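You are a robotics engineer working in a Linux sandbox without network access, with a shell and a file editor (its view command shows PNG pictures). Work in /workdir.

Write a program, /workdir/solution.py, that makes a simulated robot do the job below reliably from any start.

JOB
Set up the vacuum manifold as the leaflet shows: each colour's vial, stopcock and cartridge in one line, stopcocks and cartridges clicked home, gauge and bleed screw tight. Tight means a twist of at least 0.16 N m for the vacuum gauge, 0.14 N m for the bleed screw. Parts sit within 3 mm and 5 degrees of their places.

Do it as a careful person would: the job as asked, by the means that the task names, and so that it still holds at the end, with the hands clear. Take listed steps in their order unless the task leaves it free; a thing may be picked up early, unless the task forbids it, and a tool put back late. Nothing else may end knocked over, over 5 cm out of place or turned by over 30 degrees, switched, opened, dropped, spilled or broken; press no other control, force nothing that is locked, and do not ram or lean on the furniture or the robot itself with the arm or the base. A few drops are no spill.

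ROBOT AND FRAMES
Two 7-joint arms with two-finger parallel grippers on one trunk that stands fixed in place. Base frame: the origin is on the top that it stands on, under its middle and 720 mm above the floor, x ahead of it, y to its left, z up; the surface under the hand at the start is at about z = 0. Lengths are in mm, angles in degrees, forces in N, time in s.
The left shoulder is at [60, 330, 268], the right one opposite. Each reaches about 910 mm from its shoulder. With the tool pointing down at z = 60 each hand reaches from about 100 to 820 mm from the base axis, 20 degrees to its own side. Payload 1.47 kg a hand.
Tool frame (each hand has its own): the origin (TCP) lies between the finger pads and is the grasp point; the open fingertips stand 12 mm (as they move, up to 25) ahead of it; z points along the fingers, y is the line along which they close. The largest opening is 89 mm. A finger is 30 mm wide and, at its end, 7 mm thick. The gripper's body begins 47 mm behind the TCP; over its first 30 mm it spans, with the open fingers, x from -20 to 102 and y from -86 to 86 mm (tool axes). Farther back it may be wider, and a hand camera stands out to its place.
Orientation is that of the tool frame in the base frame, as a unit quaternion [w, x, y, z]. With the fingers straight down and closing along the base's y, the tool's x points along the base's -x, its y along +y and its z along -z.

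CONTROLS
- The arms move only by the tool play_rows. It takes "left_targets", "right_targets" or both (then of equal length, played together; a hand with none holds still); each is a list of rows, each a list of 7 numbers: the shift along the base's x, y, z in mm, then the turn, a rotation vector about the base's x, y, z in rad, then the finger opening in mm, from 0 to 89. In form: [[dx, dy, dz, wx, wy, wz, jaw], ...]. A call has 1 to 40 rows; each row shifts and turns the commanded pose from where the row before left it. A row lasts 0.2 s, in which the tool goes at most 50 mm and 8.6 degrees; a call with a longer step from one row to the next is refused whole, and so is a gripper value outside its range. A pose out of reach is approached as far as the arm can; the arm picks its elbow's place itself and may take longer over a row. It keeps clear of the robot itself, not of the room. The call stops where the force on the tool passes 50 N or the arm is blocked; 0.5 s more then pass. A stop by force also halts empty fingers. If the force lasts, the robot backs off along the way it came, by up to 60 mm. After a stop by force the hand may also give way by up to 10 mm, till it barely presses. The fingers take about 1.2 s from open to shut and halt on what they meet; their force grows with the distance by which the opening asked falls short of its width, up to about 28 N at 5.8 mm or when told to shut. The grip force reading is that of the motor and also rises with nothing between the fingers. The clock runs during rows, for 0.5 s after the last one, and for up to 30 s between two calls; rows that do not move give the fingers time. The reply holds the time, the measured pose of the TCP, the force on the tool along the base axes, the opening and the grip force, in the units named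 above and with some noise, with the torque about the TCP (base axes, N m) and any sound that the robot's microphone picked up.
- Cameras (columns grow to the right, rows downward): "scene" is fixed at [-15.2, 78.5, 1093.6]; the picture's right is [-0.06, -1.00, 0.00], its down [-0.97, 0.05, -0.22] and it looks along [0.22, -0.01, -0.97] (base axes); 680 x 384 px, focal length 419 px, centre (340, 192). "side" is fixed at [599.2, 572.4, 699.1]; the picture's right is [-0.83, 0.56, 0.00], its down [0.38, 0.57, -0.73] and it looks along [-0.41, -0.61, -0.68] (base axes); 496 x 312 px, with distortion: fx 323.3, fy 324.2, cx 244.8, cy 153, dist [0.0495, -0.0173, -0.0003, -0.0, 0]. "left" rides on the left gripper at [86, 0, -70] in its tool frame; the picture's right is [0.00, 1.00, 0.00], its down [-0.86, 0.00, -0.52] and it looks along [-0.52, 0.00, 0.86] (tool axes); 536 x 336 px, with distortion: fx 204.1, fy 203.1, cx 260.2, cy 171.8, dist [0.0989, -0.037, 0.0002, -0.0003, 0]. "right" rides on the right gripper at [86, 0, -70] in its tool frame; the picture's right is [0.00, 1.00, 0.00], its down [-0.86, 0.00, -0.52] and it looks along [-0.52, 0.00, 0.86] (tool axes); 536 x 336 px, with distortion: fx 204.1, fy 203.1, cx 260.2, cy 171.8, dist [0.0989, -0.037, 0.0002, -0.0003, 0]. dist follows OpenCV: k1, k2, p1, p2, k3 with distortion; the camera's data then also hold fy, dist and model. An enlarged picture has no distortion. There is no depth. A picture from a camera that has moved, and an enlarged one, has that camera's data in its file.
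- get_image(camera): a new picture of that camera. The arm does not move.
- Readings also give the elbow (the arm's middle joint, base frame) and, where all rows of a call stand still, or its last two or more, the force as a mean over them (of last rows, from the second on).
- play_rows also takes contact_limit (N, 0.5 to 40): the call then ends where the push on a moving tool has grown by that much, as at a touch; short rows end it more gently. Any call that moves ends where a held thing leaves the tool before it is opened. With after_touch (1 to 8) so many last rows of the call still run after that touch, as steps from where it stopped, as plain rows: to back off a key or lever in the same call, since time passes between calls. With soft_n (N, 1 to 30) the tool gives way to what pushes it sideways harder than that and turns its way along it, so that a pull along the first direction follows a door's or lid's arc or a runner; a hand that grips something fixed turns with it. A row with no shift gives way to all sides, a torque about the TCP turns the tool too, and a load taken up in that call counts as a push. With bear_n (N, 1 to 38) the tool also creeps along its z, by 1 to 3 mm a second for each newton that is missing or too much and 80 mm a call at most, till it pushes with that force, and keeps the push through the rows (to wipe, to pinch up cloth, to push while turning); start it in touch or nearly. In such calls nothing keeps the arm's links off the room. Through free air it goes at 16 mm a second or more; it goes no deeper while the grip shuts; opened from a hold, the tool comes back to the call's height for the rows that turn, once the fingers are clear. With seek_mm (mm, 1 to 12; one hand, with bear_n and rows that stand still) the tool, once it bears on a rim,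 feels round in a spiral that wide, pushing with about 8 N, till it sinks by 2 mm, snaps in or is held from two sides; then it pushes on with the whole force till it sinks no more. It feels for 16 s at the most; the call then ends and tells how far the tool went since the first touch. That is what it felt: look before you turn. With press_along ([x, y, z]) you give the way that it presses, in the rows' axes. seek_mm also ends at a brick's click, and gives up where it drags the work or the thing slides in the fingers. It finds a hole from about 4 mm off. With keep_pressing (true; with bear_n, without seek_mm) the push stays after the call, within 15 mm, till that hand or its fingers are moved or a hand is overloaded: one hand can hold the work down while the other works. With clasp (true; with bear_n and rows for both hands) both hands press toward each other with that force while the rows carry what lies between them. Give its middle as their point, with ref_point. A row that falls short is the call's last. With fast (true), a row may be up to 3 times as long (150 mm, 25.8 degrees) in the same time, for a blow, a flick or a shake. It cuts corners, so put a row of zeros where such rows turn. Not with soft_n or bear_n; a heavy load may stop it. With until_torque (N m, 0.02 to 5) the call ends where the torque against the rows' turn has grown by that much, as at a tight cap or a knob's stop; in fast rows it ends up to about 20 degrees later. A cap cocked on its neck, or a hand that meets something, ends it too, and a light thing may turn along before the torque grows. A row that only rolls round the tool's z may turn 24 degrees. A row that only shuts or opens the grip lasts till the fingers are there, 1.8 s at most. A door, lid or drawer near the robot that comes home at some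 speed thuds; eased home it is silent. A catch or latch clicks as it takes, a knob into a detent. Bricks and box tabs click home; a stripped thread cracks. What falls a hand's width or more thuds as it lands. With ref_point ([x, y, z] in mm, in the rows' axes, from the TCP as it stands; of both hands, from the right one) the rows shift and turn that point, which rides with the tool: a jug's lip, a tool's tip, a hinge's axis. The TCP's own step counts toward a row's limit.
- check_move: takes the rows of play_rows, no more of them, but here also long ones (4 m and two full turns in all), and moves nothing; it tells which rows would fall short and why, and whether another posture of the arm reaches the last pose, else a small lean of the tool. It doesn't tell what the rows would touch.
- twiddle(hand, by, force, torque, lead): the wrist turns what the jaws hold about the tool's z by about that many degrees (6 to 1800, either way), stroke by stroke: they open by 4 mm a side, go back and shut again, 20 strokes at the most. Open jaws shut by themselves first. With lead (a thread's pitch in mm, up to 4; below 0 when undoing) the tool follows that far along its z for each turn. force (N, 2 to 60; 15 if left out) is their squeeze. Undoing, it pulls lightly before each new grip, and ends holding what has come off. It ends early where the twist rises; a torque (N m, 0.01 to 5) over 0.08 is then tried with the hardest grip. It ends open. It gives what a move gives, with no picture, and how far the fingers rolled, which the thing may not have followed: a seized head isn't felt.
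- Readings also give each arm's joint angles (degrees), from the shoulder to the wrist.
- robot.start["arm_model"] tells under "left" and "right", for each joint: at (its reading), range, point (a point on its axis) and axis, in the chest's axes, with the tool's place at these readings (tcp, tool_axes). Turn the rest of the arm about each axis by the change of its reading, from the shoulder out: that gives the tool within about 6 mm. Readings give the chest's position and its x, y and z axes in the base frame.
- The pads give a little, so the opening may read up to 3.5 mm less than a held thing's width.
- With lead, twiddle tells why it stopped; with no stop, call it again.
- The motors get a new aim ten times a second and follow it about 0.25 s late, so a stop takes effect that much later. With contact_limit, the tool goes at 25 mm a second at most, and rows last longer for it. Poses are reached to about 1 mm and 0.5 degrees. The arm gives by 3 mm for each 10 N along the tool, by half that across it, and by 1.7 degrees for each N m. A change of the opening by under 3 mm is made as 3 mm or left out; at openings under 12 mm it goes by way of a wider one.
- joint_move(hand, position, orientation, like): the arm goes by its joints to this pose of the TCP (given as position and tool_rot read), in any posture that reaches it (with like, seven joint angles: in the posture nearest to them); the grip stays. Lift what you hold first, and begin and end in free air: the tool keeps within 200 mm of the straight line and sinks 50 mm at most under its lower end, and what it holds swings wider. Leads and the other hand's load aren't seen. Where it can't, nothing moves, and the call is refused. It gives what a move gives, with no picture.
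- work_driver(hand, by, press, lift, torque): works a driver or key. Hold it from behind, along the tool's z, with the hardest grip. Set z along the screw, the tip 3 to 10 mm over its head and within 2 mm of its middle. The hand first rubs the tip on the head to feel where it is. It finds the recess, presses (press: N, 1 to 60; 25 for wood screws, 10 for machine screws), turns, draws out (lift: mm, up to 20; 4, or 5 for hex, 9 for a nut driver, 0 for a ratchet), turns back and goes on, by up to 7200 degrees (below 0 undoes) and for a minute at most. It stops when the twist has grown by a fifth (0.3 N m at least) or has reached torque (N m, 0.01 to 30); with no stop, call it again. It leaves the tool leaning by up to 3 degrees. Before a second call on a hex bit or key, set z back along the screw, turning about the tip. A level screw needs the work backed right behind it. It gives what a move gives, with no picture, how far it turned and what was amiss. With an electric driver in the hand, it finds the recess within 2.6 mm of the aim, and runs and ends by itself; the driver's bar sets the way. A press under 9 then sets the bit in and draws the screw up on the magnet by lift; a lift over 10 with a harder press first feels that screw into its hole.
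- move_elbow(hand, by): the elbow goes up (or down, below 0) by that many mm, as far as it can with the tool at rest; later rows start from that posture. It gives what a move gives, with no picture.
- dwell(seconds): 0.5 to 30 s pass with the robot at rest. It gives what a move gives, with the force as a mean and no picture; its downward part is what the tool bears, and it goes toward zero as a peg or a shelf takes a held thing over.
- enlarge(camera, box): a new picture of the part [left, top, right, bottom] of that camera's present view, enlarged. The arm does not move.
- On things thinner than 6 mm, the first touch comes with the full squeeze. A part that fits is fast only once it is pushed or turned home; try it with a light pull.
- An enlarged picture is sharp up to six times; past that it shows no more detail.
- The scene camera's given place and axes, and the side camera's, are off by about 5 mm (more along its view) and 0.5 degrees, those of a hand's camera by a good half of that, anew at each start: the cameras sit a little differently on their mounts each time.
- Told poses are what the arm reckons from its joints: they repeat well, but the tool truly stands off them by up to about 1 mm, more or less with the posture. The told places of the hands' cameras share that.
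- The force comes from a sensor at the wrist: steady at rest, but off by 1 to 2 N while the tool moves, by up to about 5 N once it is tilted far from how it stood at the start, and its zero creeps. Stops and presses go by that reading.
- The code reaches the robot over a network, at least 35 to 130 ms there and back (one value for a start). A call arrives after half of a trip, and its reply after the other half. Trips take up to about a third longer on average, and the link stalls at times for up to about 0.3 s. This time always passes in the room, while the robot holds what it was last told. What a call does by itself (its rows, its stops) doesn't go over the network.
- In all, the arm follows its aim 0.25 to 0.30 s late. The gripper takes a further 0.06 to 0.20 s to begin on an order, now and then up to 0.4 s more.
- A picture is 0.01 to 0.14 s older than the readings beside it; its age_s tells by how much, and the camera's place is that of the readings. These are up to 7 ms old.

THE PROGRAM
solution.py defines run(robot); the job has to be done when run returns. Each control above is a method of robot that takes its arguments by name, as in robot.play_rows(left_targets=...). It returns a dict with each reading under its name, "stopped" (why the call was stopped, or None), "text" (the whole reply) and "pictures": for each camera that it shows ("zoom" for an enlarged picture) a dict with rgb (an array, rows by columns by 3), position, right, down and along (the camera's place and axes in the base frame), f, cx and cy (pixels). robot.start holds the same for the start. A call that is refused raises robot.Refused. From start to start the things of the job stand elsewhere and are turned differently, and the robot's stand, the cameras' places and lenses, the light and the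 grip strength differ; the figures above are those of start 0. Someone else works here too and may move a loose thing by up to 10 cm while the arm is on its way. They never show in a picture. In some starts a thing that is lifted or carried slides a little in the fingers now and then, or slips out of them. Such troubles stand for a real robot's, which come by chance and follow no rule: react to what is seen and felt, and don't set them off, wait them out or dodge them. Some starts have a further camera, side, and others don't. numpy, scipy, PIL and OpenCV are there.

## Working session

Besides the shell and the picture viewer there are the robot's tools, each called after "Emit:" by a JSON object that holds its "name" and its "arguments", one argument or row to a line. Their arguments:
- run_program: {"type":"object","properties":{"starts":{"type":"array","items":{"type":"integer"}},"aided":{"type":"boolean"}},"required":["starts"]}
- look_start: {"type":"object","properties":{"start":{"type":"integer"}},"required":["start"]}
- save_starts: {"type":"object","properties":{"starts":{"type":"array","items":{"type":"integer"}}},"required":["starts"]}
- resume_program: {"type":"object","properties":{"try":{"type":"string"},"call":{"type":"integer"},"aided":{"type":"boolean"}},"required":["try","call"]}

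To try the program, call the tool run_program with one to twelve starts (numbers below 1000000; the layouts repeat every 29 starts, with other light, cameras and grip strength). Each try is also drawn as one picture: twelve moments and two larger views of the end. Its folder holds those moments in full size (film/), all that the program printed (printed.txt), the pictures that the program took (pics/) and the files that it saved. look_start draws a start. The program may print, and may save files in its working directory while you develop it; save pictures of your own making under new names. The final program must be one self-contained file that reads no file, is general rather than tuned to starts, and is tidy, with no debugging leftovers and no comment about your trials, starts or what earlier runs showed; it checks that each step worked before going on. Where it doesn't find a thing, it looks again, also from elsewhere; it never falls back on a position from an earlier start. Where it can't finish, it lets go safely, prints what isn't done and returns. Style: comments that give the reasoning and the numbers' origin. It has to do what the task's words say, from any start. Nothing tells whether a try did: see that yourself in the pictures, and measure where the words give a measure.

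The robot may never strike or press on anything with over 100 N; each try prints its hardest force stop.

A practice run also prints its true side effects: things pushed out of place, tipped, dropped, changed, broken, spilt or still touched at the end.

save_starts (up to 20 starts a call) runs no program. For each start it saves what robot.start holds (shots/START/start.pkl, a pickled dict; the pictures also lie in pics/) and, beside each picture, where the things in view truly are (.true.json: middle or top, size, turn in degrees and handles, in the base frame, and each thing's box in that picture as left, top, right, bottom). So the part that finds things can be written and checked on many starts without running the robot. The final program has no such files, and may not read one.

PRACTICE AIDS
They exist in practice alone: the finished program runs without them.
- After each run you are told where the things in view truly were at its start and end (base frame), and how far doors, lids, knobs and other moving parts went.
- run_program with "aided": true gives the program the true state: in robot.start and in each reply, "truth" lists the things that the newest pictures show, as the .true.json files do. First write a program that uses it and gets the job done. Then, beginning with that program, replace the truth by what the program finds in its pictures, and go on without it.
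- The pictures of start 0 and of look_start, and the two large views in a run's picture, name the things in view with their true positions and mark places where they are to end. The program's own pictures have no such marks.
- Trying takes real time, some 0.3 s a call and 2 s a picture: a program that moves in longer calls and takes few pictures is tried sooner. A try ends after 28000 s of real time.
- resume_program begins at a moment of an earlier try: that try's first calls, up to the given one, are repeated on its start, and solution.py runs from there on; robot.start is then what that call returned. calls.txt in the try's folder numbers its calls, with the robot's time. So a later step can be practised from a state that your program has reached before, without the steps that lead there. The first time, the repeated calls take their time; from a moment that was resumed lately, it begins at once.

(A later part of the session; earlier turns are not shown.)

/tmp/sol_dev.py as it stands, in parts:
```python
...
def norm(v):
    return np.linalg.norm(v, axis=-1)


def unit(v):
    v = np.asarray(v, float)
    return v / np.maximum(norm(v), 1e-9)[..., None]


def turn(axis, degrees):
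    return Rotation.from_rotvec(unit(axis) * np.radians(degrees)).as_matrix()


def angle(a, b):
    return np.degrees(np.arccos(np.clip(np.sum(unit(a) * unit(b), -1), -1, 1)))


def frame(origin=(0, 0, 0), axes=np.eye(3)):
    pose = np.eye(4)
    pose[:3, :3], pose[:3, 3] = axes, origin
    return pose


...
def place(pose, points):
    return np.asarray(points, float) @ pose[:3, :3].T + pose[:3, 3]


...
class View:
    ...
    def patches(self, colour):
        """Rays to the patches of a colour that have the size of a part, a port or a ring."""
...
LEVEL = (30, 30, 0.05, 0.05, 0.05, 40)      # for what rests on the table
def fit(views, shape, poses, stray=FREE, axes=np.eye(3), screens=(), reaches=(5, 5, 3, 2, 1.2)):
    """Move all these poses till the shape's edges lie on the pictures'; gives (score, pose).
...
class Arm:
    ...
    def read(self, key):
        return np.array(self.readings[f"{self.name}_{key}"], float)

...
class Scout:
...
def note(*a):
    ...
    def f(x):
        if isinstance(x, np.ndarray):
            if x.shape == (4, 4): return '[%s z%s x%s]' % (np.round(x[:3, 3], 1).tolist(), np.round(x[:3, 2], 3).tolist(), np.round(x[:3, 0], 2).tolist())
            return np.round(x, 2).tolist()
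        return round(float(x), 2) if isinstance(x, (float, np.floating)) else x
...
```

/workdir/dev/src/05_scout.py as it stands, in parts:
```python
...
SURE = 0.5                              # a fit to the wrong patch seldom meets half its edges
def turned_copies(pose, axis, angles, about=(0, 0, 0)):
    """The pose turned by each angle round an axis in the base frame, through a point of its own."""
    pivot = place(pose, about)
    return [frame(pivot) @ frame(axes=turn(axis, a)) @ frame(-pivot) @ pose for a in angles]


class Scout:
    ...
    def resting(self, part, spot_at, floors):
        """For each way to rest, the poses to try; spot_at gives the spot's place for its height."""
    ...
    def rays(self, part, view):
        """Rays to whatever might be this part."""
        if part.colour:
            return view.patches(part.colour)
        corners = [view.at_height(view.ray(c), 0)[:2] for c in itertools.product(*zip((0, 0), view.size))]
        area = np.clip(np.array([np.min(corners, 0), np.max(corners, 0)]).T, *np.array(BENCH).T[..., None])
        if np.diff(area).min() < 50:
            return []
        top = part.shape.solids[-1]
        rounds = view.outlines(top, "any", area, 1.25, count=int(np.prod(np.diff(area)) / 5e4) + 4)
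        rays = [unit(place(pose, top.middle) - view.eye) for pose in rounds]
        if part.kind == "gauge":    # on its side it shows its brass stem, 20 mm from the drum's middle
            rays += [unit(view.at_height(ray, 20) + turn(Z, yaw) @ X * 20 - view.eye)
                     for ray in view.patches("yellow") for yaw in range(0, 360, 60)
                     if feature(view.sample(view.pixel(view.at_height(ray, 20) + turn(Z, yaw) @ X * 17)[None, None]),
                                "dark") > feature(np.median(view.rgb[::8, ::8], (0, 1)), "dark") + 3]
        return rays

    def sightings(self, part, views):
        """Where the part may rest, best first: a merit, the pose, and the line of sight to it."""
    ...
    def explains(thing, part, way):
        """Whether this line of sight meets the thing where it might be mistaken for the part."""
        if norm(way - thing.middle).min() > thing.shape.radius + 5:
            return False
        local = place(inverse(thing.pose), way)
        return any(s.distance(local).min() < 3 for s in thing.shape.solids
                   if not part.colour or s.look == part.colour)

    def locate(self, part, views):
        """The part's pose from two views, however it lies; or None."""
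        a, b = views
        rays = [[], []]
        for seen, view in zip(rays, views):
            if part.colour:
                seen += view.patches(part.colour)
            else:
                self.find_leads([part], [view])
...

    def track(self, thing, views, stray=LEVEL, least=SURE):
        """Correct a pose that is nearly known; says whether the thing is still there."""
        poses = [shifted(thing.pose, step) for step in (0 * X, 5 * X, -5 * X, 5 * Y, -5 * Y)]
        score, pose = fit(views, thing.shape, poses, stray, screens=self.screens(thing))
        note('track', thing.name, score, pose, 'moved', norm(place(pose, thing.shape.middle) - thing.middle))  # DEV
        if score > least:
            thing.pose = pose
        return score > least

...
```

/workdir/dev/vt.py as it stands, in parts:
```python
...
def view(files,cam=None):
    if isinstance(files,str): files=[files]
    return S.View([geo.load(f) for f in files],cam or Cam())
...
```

View /workdir/view/a.png

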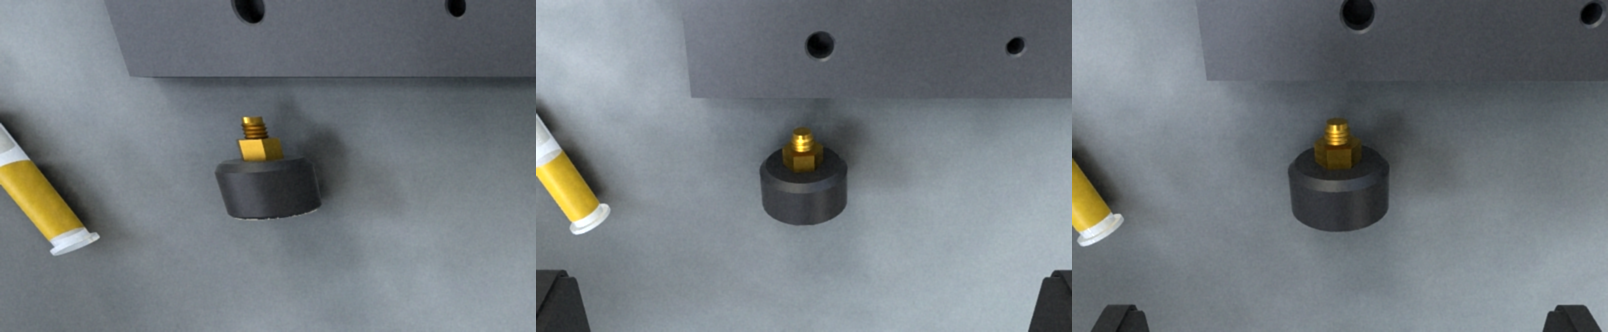

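```bash
cd /workdir && python - <<'E'
s=open('dev/src/05_scout.py').read()
a=s.index('    def locate(self, part, views):'); b=s.index('    def track(self, thing')
s=s[:a]+'''    def spots(self, part, views):
        """Where the part's spot may be: where both views' rays meet, or where either sees it rest."""
        if not part.colour:
            return [place(s[1], part.spot * Z) for view in views for s in self.sightings(part, [view])[:2]]
        (a, b), found = views, []
        for u, v in itertools.product(a.patches(part.colour), b.patches(part.colour)):
            (s, t), *_ = np.linalg.lstsq(np.c_[u, -v], b.eye - a.eye, rcond=None)
            spot = (a.eye + s * u + b.eye + t * v) / 2
            if norm(a.eye + s * u - spot) < 4 and -5 < spot[2] < 200:
                found.append(spot)
        return found

    def locate(self, part, views):
        """The part's pose from two views, however it lies; or None."""
        slants = [turn(Z, yaw) @ turn(X, slope) for slope in range(0, 181, 30)
                  for yaw in range(0, 360, 30 if slope % 180 else 360)]
        rolls = range(0, 360, 60 if part.kind == "stopcock" else 360)
        known = [t for t in (self.tank, self.lid, *self.home) if t.pose is not None]
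        screens, found = self.screens(part), []
        for spot in self.spots(part, views):
            poses = [frame(spot - axes[:, 2] * part.spot, axes @ turn(Z, roll))
                     for axes in slants for roll in rolls]
            score, pose = fit(views, part.shape, poses, screens=screens)
            ways = [spot + np.arange(-15, 15, 3.0)[:, None] * unit(v.eye - spot) for v in views]
            twice = any(all(self.explains(t, part, way) for way in ways) for t in known)
            found.append((score - 0.2 * twice, pose))
        score, pose = max(found, key=lambda f: f[0], default=(0, None))
        if pose is None:
            return None
        # A plain rest, where it agrees, is the more exact: the bench's height is known.
        spot = place(pose, part.spot * Z)
        floors = self.floors(views[0], unit(spot - views[0].eye)) or [0]
        poses = sum(self.resting(part, lambda height: np.r_[spot[:2], height], floors), [])
        rest_score, rest = fit(views, part.shape, poses, LEVEL, screens=screens)
        agrees = angle(rest[:3, 2], pose[:3, 2]) < 12 and norm(place(rest, part.spot * Z) - spot) < 2.5
        note('locate', part.name, score, pose, rest_score, rest)  # DEV
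        if rest_score > score - (0.25 if agrees else 0.06):
            score, pose = max(score, rest_score), rest
        elif part.kind == "stopcock":
            # A lever that is out of sight would suit any picture, but it can't be in the bench.
            rolled = [p for p in turned_copies(pose, pose[:3, 2], range(0, 360, 15))
                      if place(p, (11, 0, 16))[2] > 1]
            pose = fit(views, part.shape, rolled or [pose], screens=screens, reaches=(2, 2, 1.2))[1]
        return pose if score > SURE else None

'''+s[b:]
s=s.replace('for ray in view.patches("yellow") for yaw in range(0, 360, 60)','for ray in view.patches("yellow") for yaw in range(0, 360, 30)')
open('dev/src/05_scout.py','w').write(s)
E
OMP_NUM_THREADS=1 timeout 570 python dev/tlocate.py all | grep -E "^015|gauge|bleed|NONE|stopcock.*(tilt [0-7]|tilt 1)|cartridge.*tilt ([0-7]|1)"; OMP_NUM_THREADS=1 timeout 570 python dev/tlocate.py | grep -v "^015"
```

```text
015_start32
   green cartridge  free 0.64 rest 0.52 e [-1.1, 0.1, -0.3] tilt 100/96 0.2s | hover 0.81 moved 0.7
   vacuum gauge     free 0.93 rest 0.90 e [0.3, -0.6, -0.8] tilt 0/0 0.5s | hover 0.87 moved 0.4
   bleed screw      free 0.80 rest 0.77 e [-0.4, 0.1, -0.1] tilt 0/0 0.9s | hover 0.85 moved 1.0
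015_start41
   vacuum gauge     free 0.88 rest 0.88 e [0.5, -0.4, -0.8] tilt 0/0 0.7s | hover 0.93 moved 0.2
   bleed screw      free 0.81 rest 0.66 e [0.3, -0.9, -0.1] tilt 0/0 0.7s | hover 0.85 moved 0.2
015_start44
   vacuum gauge     free 0.94 rest 0.94 e [0.5, -0.6, -0.8] tilt 0/0 0.7s | hover 0.94 moved 0.4
   bleed screw      free 0.85 rest 0.81 e [1.0, 0.6, -0.1] tilt 0/0 1.0s | hover 0.84 moved 0.5
015_start46
   vacuum gauge     free 0.91 rest 0.90 e [0.1, -0.3, -0.8] tilt 0/0 0.8s | hover 0.94 moved 0.2
   bleed screw      free 0.84 rest 0.82 e [-0.1, 0.2, -0.1] tilt 0/0 1.1s | hover 0.80 moved 0.6
015_start48
   vacuum gauge     free 0.89 rest 0.87 e [0.2, 0.5, -0.8] tilt 0/0 0.7s | hover 0.92 moved 0.4
   bleed screw      free 0.80 rest 0.78 e [0.3, 0.5, -0.1] tilt 0/0 0.9s | hover 0.84 moved 0.5
015_start51
   vacuum gauge     free 0.93 rest 0.90 e [-0.8, -0.7, -0.8] tilt 0/0 0.9s | hover 0.90 moved 0.9
   bleed screw      free 0.82 rest 0.79 e [-0.5, -0.3, -0.1] tilt 0/0 0.8s | hover 0.83 moved 0.2
015_start52
   blue stopcock    free 0.84 rest 0.37 e [-0.0, 0.7, -0.9] tilt 119/120 0.4s | hover 0.81 moved 0.1
   vacuum gauge     free 0.83 rest 0.82 e [0.0, -0.1, -0.8] tilt 0/0 0.8s
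   bleed screw      free 0.83 rest 0.67 e [0.0, 1.0, -0.1] tilt 0/0 0.9s | hover 0.85 moved 0.8
015_start55
   vacuum gauge     free 0.67 rest 0.64 e [-0.1, -0.5, -0.0] tilt 90/90 2.0s | hover 0.78 moved 0.3
   bleed screw      free 0.80 rest 0.75 e [0.3, -0.6, -0.1] tilt 0/0 1.0s | hover 0.85 moved 0.5
015_start56
   vacuum gauge     free 0.93 rest 0.90 e [-0.1, 0.4, -0.8] tilt 0/0 1.2s | hover 0.92 moved 0.2
   bleed screw      free 0.67 rest 0.67 e [0.0, 1.2, 0.0] tilt 180/180 1.4s | hover 0.73 moved 0.3
015_start57
   green stopcock   free 0.81 rest 0.73 e [0.3, 1.1, 0.2] tilt 0/0 0.6s | hover 0.89 moved 1.1
   vacuum gauge     free 0.89 rest 0.88 e [-0.7, -0.7, -0.8] tilt 0/0 1.4s
   bleed screw      free 0.81 rest 0.72 e [-0.8, 0.1, -0.1] tilt 0/0 0.9s | hover 0.83 moved 0.4
   green vial: not in views
   yellow stopcock  free 0.85 rest 0.63 e [-1.3, -0.6, 0.6] tilt 90/90 0.5s | hover 0.79 moved 1.6
   blue vial: not in views
   green vial: not in views
   yellow vial: not in views
   green vial: not in views
   yellow vial      free 0.68 rest 0.72 e [-1.2, 0.6, -0.0] tilt 0/0 0.3s | hover 0.72 moved 2.0
   blue vial: not in views
```

```bash
cd /workdir; ls runs; for r in 007 008 009 010; do echo == $r; cut -c1-260 runs/${r}_*/log.txt | tail -n 32; done
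```

```text
003_start0
004_start0
005_start0
006_start0
007_start0
008_start0
009_start0
010_start0
011_start11
011_start12
011_start27
011_start3
012_start0
013_start11
013_start17
014_start0
014_start12
014_start15
014_start5
015_start32
015_start41
015_start44
015_start46
015_start48
015_start51
015_start52
015_start55
015_start56
015_start57
== 007
jgo left dt 2.1 maxdq 66.6 err [0.97, 0.12, -0.96, -0.01, -0.52, 0.09, 0.3] [-0.4, 0.3, -0.8] None
vial grip left t 6.8 [346.9, 312.5, 87.6] z [-0.0, -0.0, -1.0] F [0.0, -0.1, 0.5] T [0.02, -0.01, 0.0] gap 15.2 27.6 q [6.0, -21.3, -2.9, 164.0, -1.6, 37.4, -71.5] ["left joints allow a turn about the tool's z of: [150.0, -290.0]"]
STOP stopped in row 4 (left hand): the force on the tool changed by as much as was asked; the commanded pose now lies on the row's line, as far along as the tool got
vial in 0.0 left t 12.8 [274.4, 123.4, 122.1] z [0.0, 0.0, -1.0] F [-0.1, -0.2, -0.2] T [0.03, -0.01, -0.01] gap 15.2 27.9 q [23.6, -26.6, 21.7, 159.6, 13.1, 46.0, -55.8] ["left joints allow a turn about the tool's z of: [180.0, -270.0]", "stopped in row 4 (le
jgo left dt 1.2 maxdq 22.103 err [-0.06, 0.1, -0.13, -0.02, 0.01, 0.02, -0.1] [-0.1, 0.2, -0.1] None
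vial grip left t 20.1 [256.6, 289.8, 87.2] z [-0.0, 0.0, -1.0] F [0.2, -0.1, 0.2] T [0.04, 0.01, 0.0] gap 15.2 27.9 q [12.3, -47.9, -1.2, 179.4, -1.2, 48.6, -63.7] ["left joints allow a turn about the tool's z of: [160.0, -140.0]"]
STOP stopped in row 3 (left hand): the force on the tool changed by as much as was asked; the commanded pose now lies on the row's line, as far along as the tool got
vial in 1.5 left t 27.0 [275.0, 81.4, 122.3] z [0.01, 0.0, -1.0] F [-0.2, -0.1, -0.1] T [0.01, 0.01, 0.01] gap 15.2 28.1 q [26.2, -19.5, 23.7, 154.1, 10.8, 44.2, -48.7] ["left joints allow a turn about the tool's z of: [140.0, -260.0]", "stopped in row 3 (left
jgo left dt 1.5 maxdq 24.1 err [0.68, -0.01, -0.69, -0.01, -0.38, -0.07, 0.3] [0.1, 0.8, -0.1] None
vial grip left t 35.2 [390.1, 323.3, 87.1] z [-0.0, 0.0, -1.0] F [0.1, -0.3, -0.2] T [0.05, 0.0, 0.01] gap 15.2 28.1 q [4.6, -12.0, -3.6, 156.1, -1.4, 36.0, -73.7] ["left joints allow a turn about the tool's z of: [110.0, -260.0]"]
STOP stopped in row 11 (left hand): the force on the tool changed by as much as was asked; the commanded pose now lies on the row's line, as far along as the tool got
vial in -1.5 left t 43.5 [273.1, 38.3, 89.9] z [0.0, -0.0, -1.0] F [0.7, -0.7, 0.5] T [0.05, -0.03, 0.0] gap 15.2 28.1 q [24.4, -7.7, 30.1, 150.0, 6.1, 36.7, -40.8] ["left joints allow a turn about the tool's z of: [130.0, -250.0]", "stopped in row 11 (left ha
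jgo left dt 1.7 maxdq 26.776 err [1.35, -0.07, -1.32, 0.06, -1.02, -0.19, 1.0] [0.4, 0.7, -0.1] None
vial grip left t 52.2 [300.1, 300.5, 87.8] z [0.0, 0.0, -1.0] F [0.0, -0.1, 0.3] T [0.03, 0.0, 0.0] gap 15.2 27.9 q [10.0, -33.6, -3.8, 172.4, -3.3, 41.2, -66.5] ["left joints allow a turn about the tool's z of: [150.0, -280.0]"]
STOP stopped in row 10 (left hand): the force on the tool changed by as much as was asked; the commanded pose now lies on the row's line, as far along as the tool got
vial in 0.0 left t 60.4 [274.1, -3.7, 90.7] z [-0.0, 0.0, -1.0] F [-0.3, -0.5, 1.2] T [0.01, 0.06, 0.0] gap 15.2 28.6 q [26.2, -0.5, 31.1, 142.8, 0.5, 37.8, -33.3] ["left joints allow a turn about the tool's z of: [140.0, -200.0]", "stopped in row 10 (left han
jgo left dt 1.6 maxdq 37.427 err [-1.03, -0.06, 0.95, -0.05, 0.66, 0.07, -0.7] [-0.24, -0.18, 0.3] None
at lid left t 69.0 [100.0, 57.1, 45.8] z [-0.0, 0.01, -1.0] F [-0.4, -0.2, 0.2] T [0.02, -0.06, 0.01] gap 30.4 0.1 q [66.1, -14.8, 18.1, 167.6, 10.4, 27.2, -12.7] ["left joints allow a turn about the tool's z of: [50.0, -210.0]"]
lid grip left t 70.7 [99.8, 57.0, 45.5] z [-0.0, 0.0, -1.0] F [0.0, -0.9, 1.1] T [0.42, -0.05, 0.02] gap 10.0 27.3 q [66.1, -14.8, 18.1, 167.7, 10.4, 26.9, -12.7] ["left joints allow a turn about the tool's z of: [50.0, -210.0]"]
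lid lifted left t 73.0 [160.0, 58.1, 99.8] z [-0.0, 0.0, -1.0] F [-1.4, -0.3, -3.0] T [0.07, 0.14, -0.17] gap 10.0 27.9 q [60.2, -23.3, 10.6, 162.7, 6.4, 40.6, -22.1] []
lid over left t 80.2 [310.9, 59.3, 200.2] z [-0.0, -0.01, -1.0] F [0.2, -0.2, -2.5] T [0.02, -0.08, -0.02] gap 10.0 27.9 q [22.3, -19.2, 23.2, 139.5, 9.1, 58.4, 129.1] ["left joints allow a turn about the tool's z of: [320.0, -80.0]"]
STOP stopped in row 9 (left hand): the force on the tool changed by as much as was asked; the commanded pose now lies on the row's line, as far along as the tool got
lid down left t 84.0 [311.7, 59.8, 136.7] z [-0.0, -0.0, -1.0] F [0.2, -2.7, -1.4] T [0.07, -0.06, 0.0] gap 10.0 28.1 q [21.5, -12.8, 25.3, 145.5, 7.9, 46.2, 130.5] ["left joints allow a turn about the tool's z of: [310.0, -80.0]", "stopped in row 9 (left hand
{'name': 'manifold lid', 'centre': [278.0, 59.0, 105.0], 'size': [250.0, 82.0, 38.0], 'yaw': -91.0, 'tilt': 0, 'foot_top_z': [86.0, 124.0]}
[('red collection vial', [273.0, 123.0, 45.0], 0), ('yellow collection vial', [274.0, 81.0, 45.0], 0), ('green collection vial', [272.0, 39.0, 45.0], 0), ('blue collection vial', [272.0, -2.0, 45.0], 0), ('vial holder', [322.0, 307.0, 13.0], 0)]
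== 008
jgo left dt 3.6 maxdq 142.5 err [0.6, -0.05, -0.48, 0.1, -0.3, -0.12, 0.4] [0.2, 0.1, -0.2] None
jgo right dt 1.9 maxdq 56.95 err [0.25, 0.02, -0.23, -0.06, -0.17, -0.03, 0.4] [0.3, -0.1, 0.0] None
grip right t 95.4 [344.7, -358.6, 49.2] z [-0.0, -0.0, -1.0] F [0.5, -0.2, 0.0] T [0.04, 0.07, 0.0] gap 39.6 27.1 []
jgo right dt 3.6 maxdq 71.7 err [-2.38, 0.06, 2.52, 0.14, -0.73, -0.05, 0.5] [0.77, -0.59, -0.4] None
touch right t 103.9 [273.6, 165.2, 157.0] z [-0.0, 0.01, -1.0] F [0.0, 2.4, -2.3] T [0.23, 0.13, -0.01] gap 39.6 27.0 ["stopped in row 8 (right hand): the force on the tool changed by as much as was asked; the commanded pose now lies on the row's line, as far 
twiddle right t 147.7 [274.5, 165.3, 156.6] z [-0.0, 0.01, -1.0] F [0.3, -0.2, -0.7] T [0.02, 0.04, 0.01] gap 58.8 0.1 ['fingers rolled: 720.0', 'strokes: 5']
{'manifold lid': ([279.0, 59.0, 105.0], -91.0, 0), 'vacuum gauge': ([274.0, 165.0, 123.0], -74.0, 0), 'manifold tank': ([279.0, 60.0, 46.0], -91.0, 0)}
twiddle right t 185.0 [274.9, 165.2, 156.1] z [0.01, 0.0, -1.0] F [0.2, -0.2, 0.0] T [0.03, 0.03, 0.01] gap 58.8 0.0 ['fingers rolled: 309.0', 'strokes: 4', 'stopped: the twist at the wrist rose to the torque asked for']
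{'manifold lid': ([279.0, 59.0, 105.0], -91.0, 0), 'vacuum gauge': ([274.0, 165.0, 122.0], -69.0, 0), 'manifold tank': ([279.0, 60.0, 46.0], -91.0, 0)}
twiddle right t 197.8 [274.7, 165.4, 156.0] z [0.01, 0.0, -1.0] F [0.6, -0.1, 0.0] T [0.0, 0.1, 0.02] gap 58.8 0.1 ['fingers rolled: 1.0', 'strokes: 2', 'stopped: the twist at the wrist rose to the torque asked for']
{'manifold lid': ([279.0, 59.0, 105.0], -91.0, 0), 'vacuum gauge': ([274.0, 165.0, 122.0], -71.0, 0), 'manifold tank': ([279.0, 60.0, 46.0], -91.0, 0)}
twiddle right t 210.8 [275.2, 165.4, 155.9] z [0.01, 0.0, -1.0] F [0.2, -0.2, -0.3] T [0.03, 0.04, 0.02] gap 59.6 0.0 ['fingers rolled: 1.0', 'strokes: 2', 'stopped: the twist at the wrist rose to the torque asked for']
{'manifold lid': ([279.0, 60.0, 105.0], -91.0, 0), 'vacuum gauge': ([274.0, 166.0, 122.0], -71.0, 0), 'manifold tank': ([279.0, 60.0, 46.0], -91.0, 0)}
== 009
[[-0.0, 0.0, 1.0, -2.82], [1.0, 0.0, 0.0, -2.7], [-0.0, 1.0, -0.0, 19.91], [0.0, 0.0, 0.0, 1.0]]
jgo right dt 3.9 maxdq 149.0 err [0.33, -0.19, -0.2, 0.24, -0.04, -0.35, -0.2] [-0.5, 0.3, -0.4] None
jgo left dt 1.5 maxdq 33.67 err [0.79, 0.24, -0.58, -0.23, -0.47, -0.11, 0.5] [0.55, -0.67, 0.02] None
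30 every row is in reach
26 every row is in reach
22 every row is in reach
20 every row is in reach
18 every row is in reach
16 every row is in reach
at left t 108.8 [329.3, -55.8, 296.1] z [-0.0, -0.71, -0.71] F [0.0, 0.1, 0.0] T [0.01, 0.01, 0.01] gap 31.6 0.1 []
[329.07, -55.53, 295.88]
B grip left t 110.5 [329.6, -55.8, 296.5] z [-0.0, -0.71, -0.7] F [0.8, -0.3, 0.4] T [0.01, -0.01, -0.05] gap 18.0 27.5 []
 right t 110.5 [329.3, -99.8, 279.2] z [0.0, 0.71, -0.71] F [0.2, -0.2, -0.8] T [0.09, 0.11, 0.2] gap 18.0 28.0 []
A open left t 111.8 [329.4, -55.8, 296.3] z [-0.0, -0.71, -0.7] F [0.0, -0.2, 0.3] T [0.08, 0.0, 0.02] gap 18.0 27.6 []
[[-0.0, 1.0, -0.01, 1.19], [1.0, 0.0, -0.0, -2.93], [-0.0, -0.01, -1.0, 46.16], [0.0, 0.0, 0.0, 1.0]]
jgo right dt 1.8 maxdq 36.763 err [1.07, -0.21, -0.98, 0.12, -0.54, -0.18, 0.4] [-0.1, -0.2, -0.1] None
jgo left dt 3.7 maxdq 139.7 err [-0.22, 0.08, 0.19, -0.06, 0.06, 0.07, 0.0] [0.19, -0.29, -0.16] None
touch left t 122.3 [269.9, 39.9, 156.8] z [-0.0, 0.0, -1.0] F [0.1, -0.4, 0.8] T [0.06, 0.01, 0.01] gap 18.0 28.0 ["stopped in row 7 (left hand): the force on the tool changed by as much as was asked; the commanded pose now lies on the row's line, as far along
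[272.64, 38.92, 110.63]
bear 6 left t 124.2 [269.4, 39.5, 151.0] z [-0.0, 0.0, -1.0] F [-0.5, -0.2, 3.0] T [0.04, -0.02, 0.01] gap 18.0 27.9 []
[272.14, 38.52, 104.83]
bear 10 left t 126.1 [269.7, 38.6, 150.4] z [-0.0, 0.0, -1.0] F [-2.8, 1.2, 10.2] T [0.11, 0.06, 0.01] gap 18.0 27.8 []
[272.44, 37.48, 104.23]
bear 15 left t 127.9 [269.5, 38.0, 149.3] z [-0.0, -0.0, -1.0] F [-4.9, 1.2, 14.5] T [0.1, 0.19, -0.02] gap 18.0 28.0 ['heard: snap']
[272.3, 36.68, 103.14]
bear 20 left t 129.9 [269.7, 37.8, 149.2] z [-0.0, -0.0, -1.0] F [-4.5, 4.0, 20.7] T [0.12, 0.2, -0.05] gap 18.0 28.1 []
[272.56, 36.42, 103.04]
{'name': 'green stopcock', 'centre': [270.0, 38.0, 118.0], 'size': [13.0, 18.0, 28.0], 'yaw': -70.0, 'tilt': 2, 'foot_top_z': [104.0, 132.0]}
pull left t 131.3 [269.8, 37.6, 149.2] z [0.0, -0.0, -1.0] F [-1.9, 0.8, 11.9] T [-0.08, 0.17, -0.08] gap 18.0 27.7 []
turn left t 133.7 [270.4, 36.9, 147.0] z [0.0, 0.0, -1.0] F [-3.3, -0.8, 14.8] T [0.02, 0.11, -0.15] gap 18.4 27.6 []
{'name': 'green stopcock', 'centre': [270.0, 38.0, 118.0], 'size': [13.0, 18.0, 28.0], 'yaw': -69.0, 'tilt': 0, 'foot_top_z': [104.0, 132.0]}
{'name': 'green stopcock', 'centre': [270.0, 38.0, 118.0], 'size': [13.0, 18.0, 28.0], 'yaw': -70.0, 'tilt': 0, 'foot_top_z': [104.0, 132.0]} {'name': 'manifold lid', 'centre': [279.0, 60.0, 105.0], 'size': [250.0, 82.0, 38.0], 'yaw': -90.0, 'tilt': 0, 'foot_t
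== 010
jgo left dt 2.0 maxdq 62.9 err [-1.19, 0.14, 0.87, -0.04, 0.58, -0.07, -0.5] [0.6, -0.2, -0.5] None
jgo right dt 5.9 maxdq 257.5 err [-7.1, -0.22, 6.92, 0.11, 0.88, -0.18, -0.6] [0.05, 0.45, 0.3] None
grip right t 149.9 [415.2, -79.1, 26.8] z [0.0, -0.0, -1.0] F [0.5, -0.3, 0.0] T [0.03, 0.08, 0.02] gap 15.6 27.7 []
jgo right dt 2.5 maxdq 81.6 err [-1.52, -0.08, 1.09, 0.2, 0.99, 0.48, -0.5] [-0.5, -0.2, 0.0] None
jgo left dt 2.1 maxdq 66.6 err [-0.76, 0.2, 0.52, -0.17, 0.46, 0.31, -0.5] [0.58, 0.17, -0.2] None
at left t 160.0 [328.7, -57.6, 302.8] z [-0.01, -0.67, -0.74] F [0.0, -0.1, 0.2] T [0.04, 0.0, 0.01] gap 33.6 0.0 []
B grip left t 161.4 [329.4, -56.8, 302.9] z [-0.0, -0.67, -0.74] F [2.0, 0.0, -0.2] T [0.06, -0.05, 0.08] gap 20.8 28.0 []
[[0.01, 1.0, 0.0, 0.49], [1.0, -0.01, -0.01, 0.11], [-0.01, 0.0, -1.0, 83.23], [0.0, 0.0, 0.0, 1.0]]
jgo right dt 4.5 maxdq 177.2 err [1.07, -0.11, -0.78, 0.02, -0.64, 0.12, 0.5] [-0.4, 0.0, 0.1] None
jgo left dt 2.2 maxdq 54.5 err [-0.82, -0.13, 0.71, 0.06, 0.15, -0.18, -0.2] [0.37, -0.26, 0.17] None
touch left t 174.2 [274.3, 39.9, 215.5] z [0.0, -0.0, -1.0] F [0.3, -0.5, 0.3] T [-0.02, 0.01, 0.0] gap 20.8 28.1 ["stopped in row 8 (left hand): the force on the tool changed by as much as was asked; the commanded pose now lies on the row's line, as far along
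[275.12, 39.46, 132.28]
bear 6 left t 176.1 [274.8, 39.2, 213.3] z [-0.01, 0.0, -1.0] F [-0.8, 0.7, 5.4] T [0.09, 0.03, 0.01] gap 20.8 27.5 []
[274.79, 39.42, 130.07]
bear 12 left t 177.9 [274.8, 39.3, 207.8] z [-0.0, 0.0, -1.0] F [-0.6, 0.2, 9.5] T [0.16, 0.02, 0.01] gap 20.8 27.4 ['heard: snap']
[274.96, 39.36, 124.57]
{'name': 'green cartridge', 'centre': [273.0, 39.0, 162.0], 'size': [21.0, 21.0, 73.0], 'yaw': -177.0, 'tilt': 1, 'foot_top_z': [125.0, 198.0]} {'name': 'manifold lid', 'centre': [279.0, 60.0, 105.0], 'size': [250.0, 82.0, 38.0], 'yaw': -91.0, 'tilt': 0, 'foot
jgo left dt 4.1 maxdq 157.4 err [-6.01, 0.2, 6.32, -0.17, -0.75, 0.06, 0.7] [-0.4, -0.5, -0.3] None
look left t 186.2 [126.0, -175.2, 140.6] z [-0.0, -0.0, -1.0] F [0.3, -0.6, 0.1] T [0.11, 0.05, 0.0] gap 34.0 0.0 ['4.09 times; it has an f, cx and cy of its own']
grip left t 190.0 [122.6, -174.6, 140.1] z [-0.0, -0.0, -1.0] F [0.1, -0.2, -0.2] T [0.04, 0.02, 0.0] gap 0.0 20.8 []
jgo left dt 1.8 maxdq 24.4 err [4.74, -0.07, -4.59, 0.18, -0.65, -0.19, 0.5] [0.32, 0.14, 0.3] None
touch left t 197.2 [272.5, -44.8, 136.1] z [0.0, 0.0, -1.0] F [-0.1, -0.3, 0.3] T [0.03, -0.02, 0.01] gap 0.0 21.1 []
roll left t 198.4 [272.8, -45.0, 136.0] z [0.0, -0.0, -1.0] F [0.6, 0.2, 6.2] T [0.05, -0.01, -0.02] gap 0.0 21.8 ['left hand out of reach, approached as far as the arm can: row 3 (row 3: joint 7 at its end (1 is at the shoulder); short by 0.0 mm and 4.0 degre
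-175.8
regrip left t 204.5 [272.1, -46.3, 133.5] z [0.0, -0.01, -1.0] F [1.0, -3.9, -0.1] T [-0.13, 0.03, 0.03] gap 16.0 28.1 []
roll left t 205.4 [272.4, -46.3, 132.9] z [0.01, -0.0, -1.0] F [0.0, -0.2, 0.0] T [0.06, -0.01, -0.15] gap 16.0 28.2 ['stopped in row 2 (left hand): the torque grew by the amount asked; the commanded pose is now the measured one']
63.6
twiddle left t 218.1 [272.6, -46.8, 133.2] z [0.01, -0.01, -1.0] F [-0.2, -0.3, 0.1] T [0.06, -0.02, 0.0] gap 25.2 0.1 ['fingers rolled: 21.0', 'strokes: 2', 'stopped: the twist at the wrist rose to the torque asked for']
{'name': 'bleed screw', 'centre': [39.0, -175.0, 15.0], 'size': [25.0, 25.0, 30.0], 'yaw': -120.0, 'tilt': 0, 'foot_top_z': [0.0, 30.0]} {'name': 'manifold lid', 'centre': [279.0, 60.0, 105.0], 'size': [250.0, 82.0, 38.0], 'yaw': -91.0, 'tilt': 0, 'foot_top_z'
```

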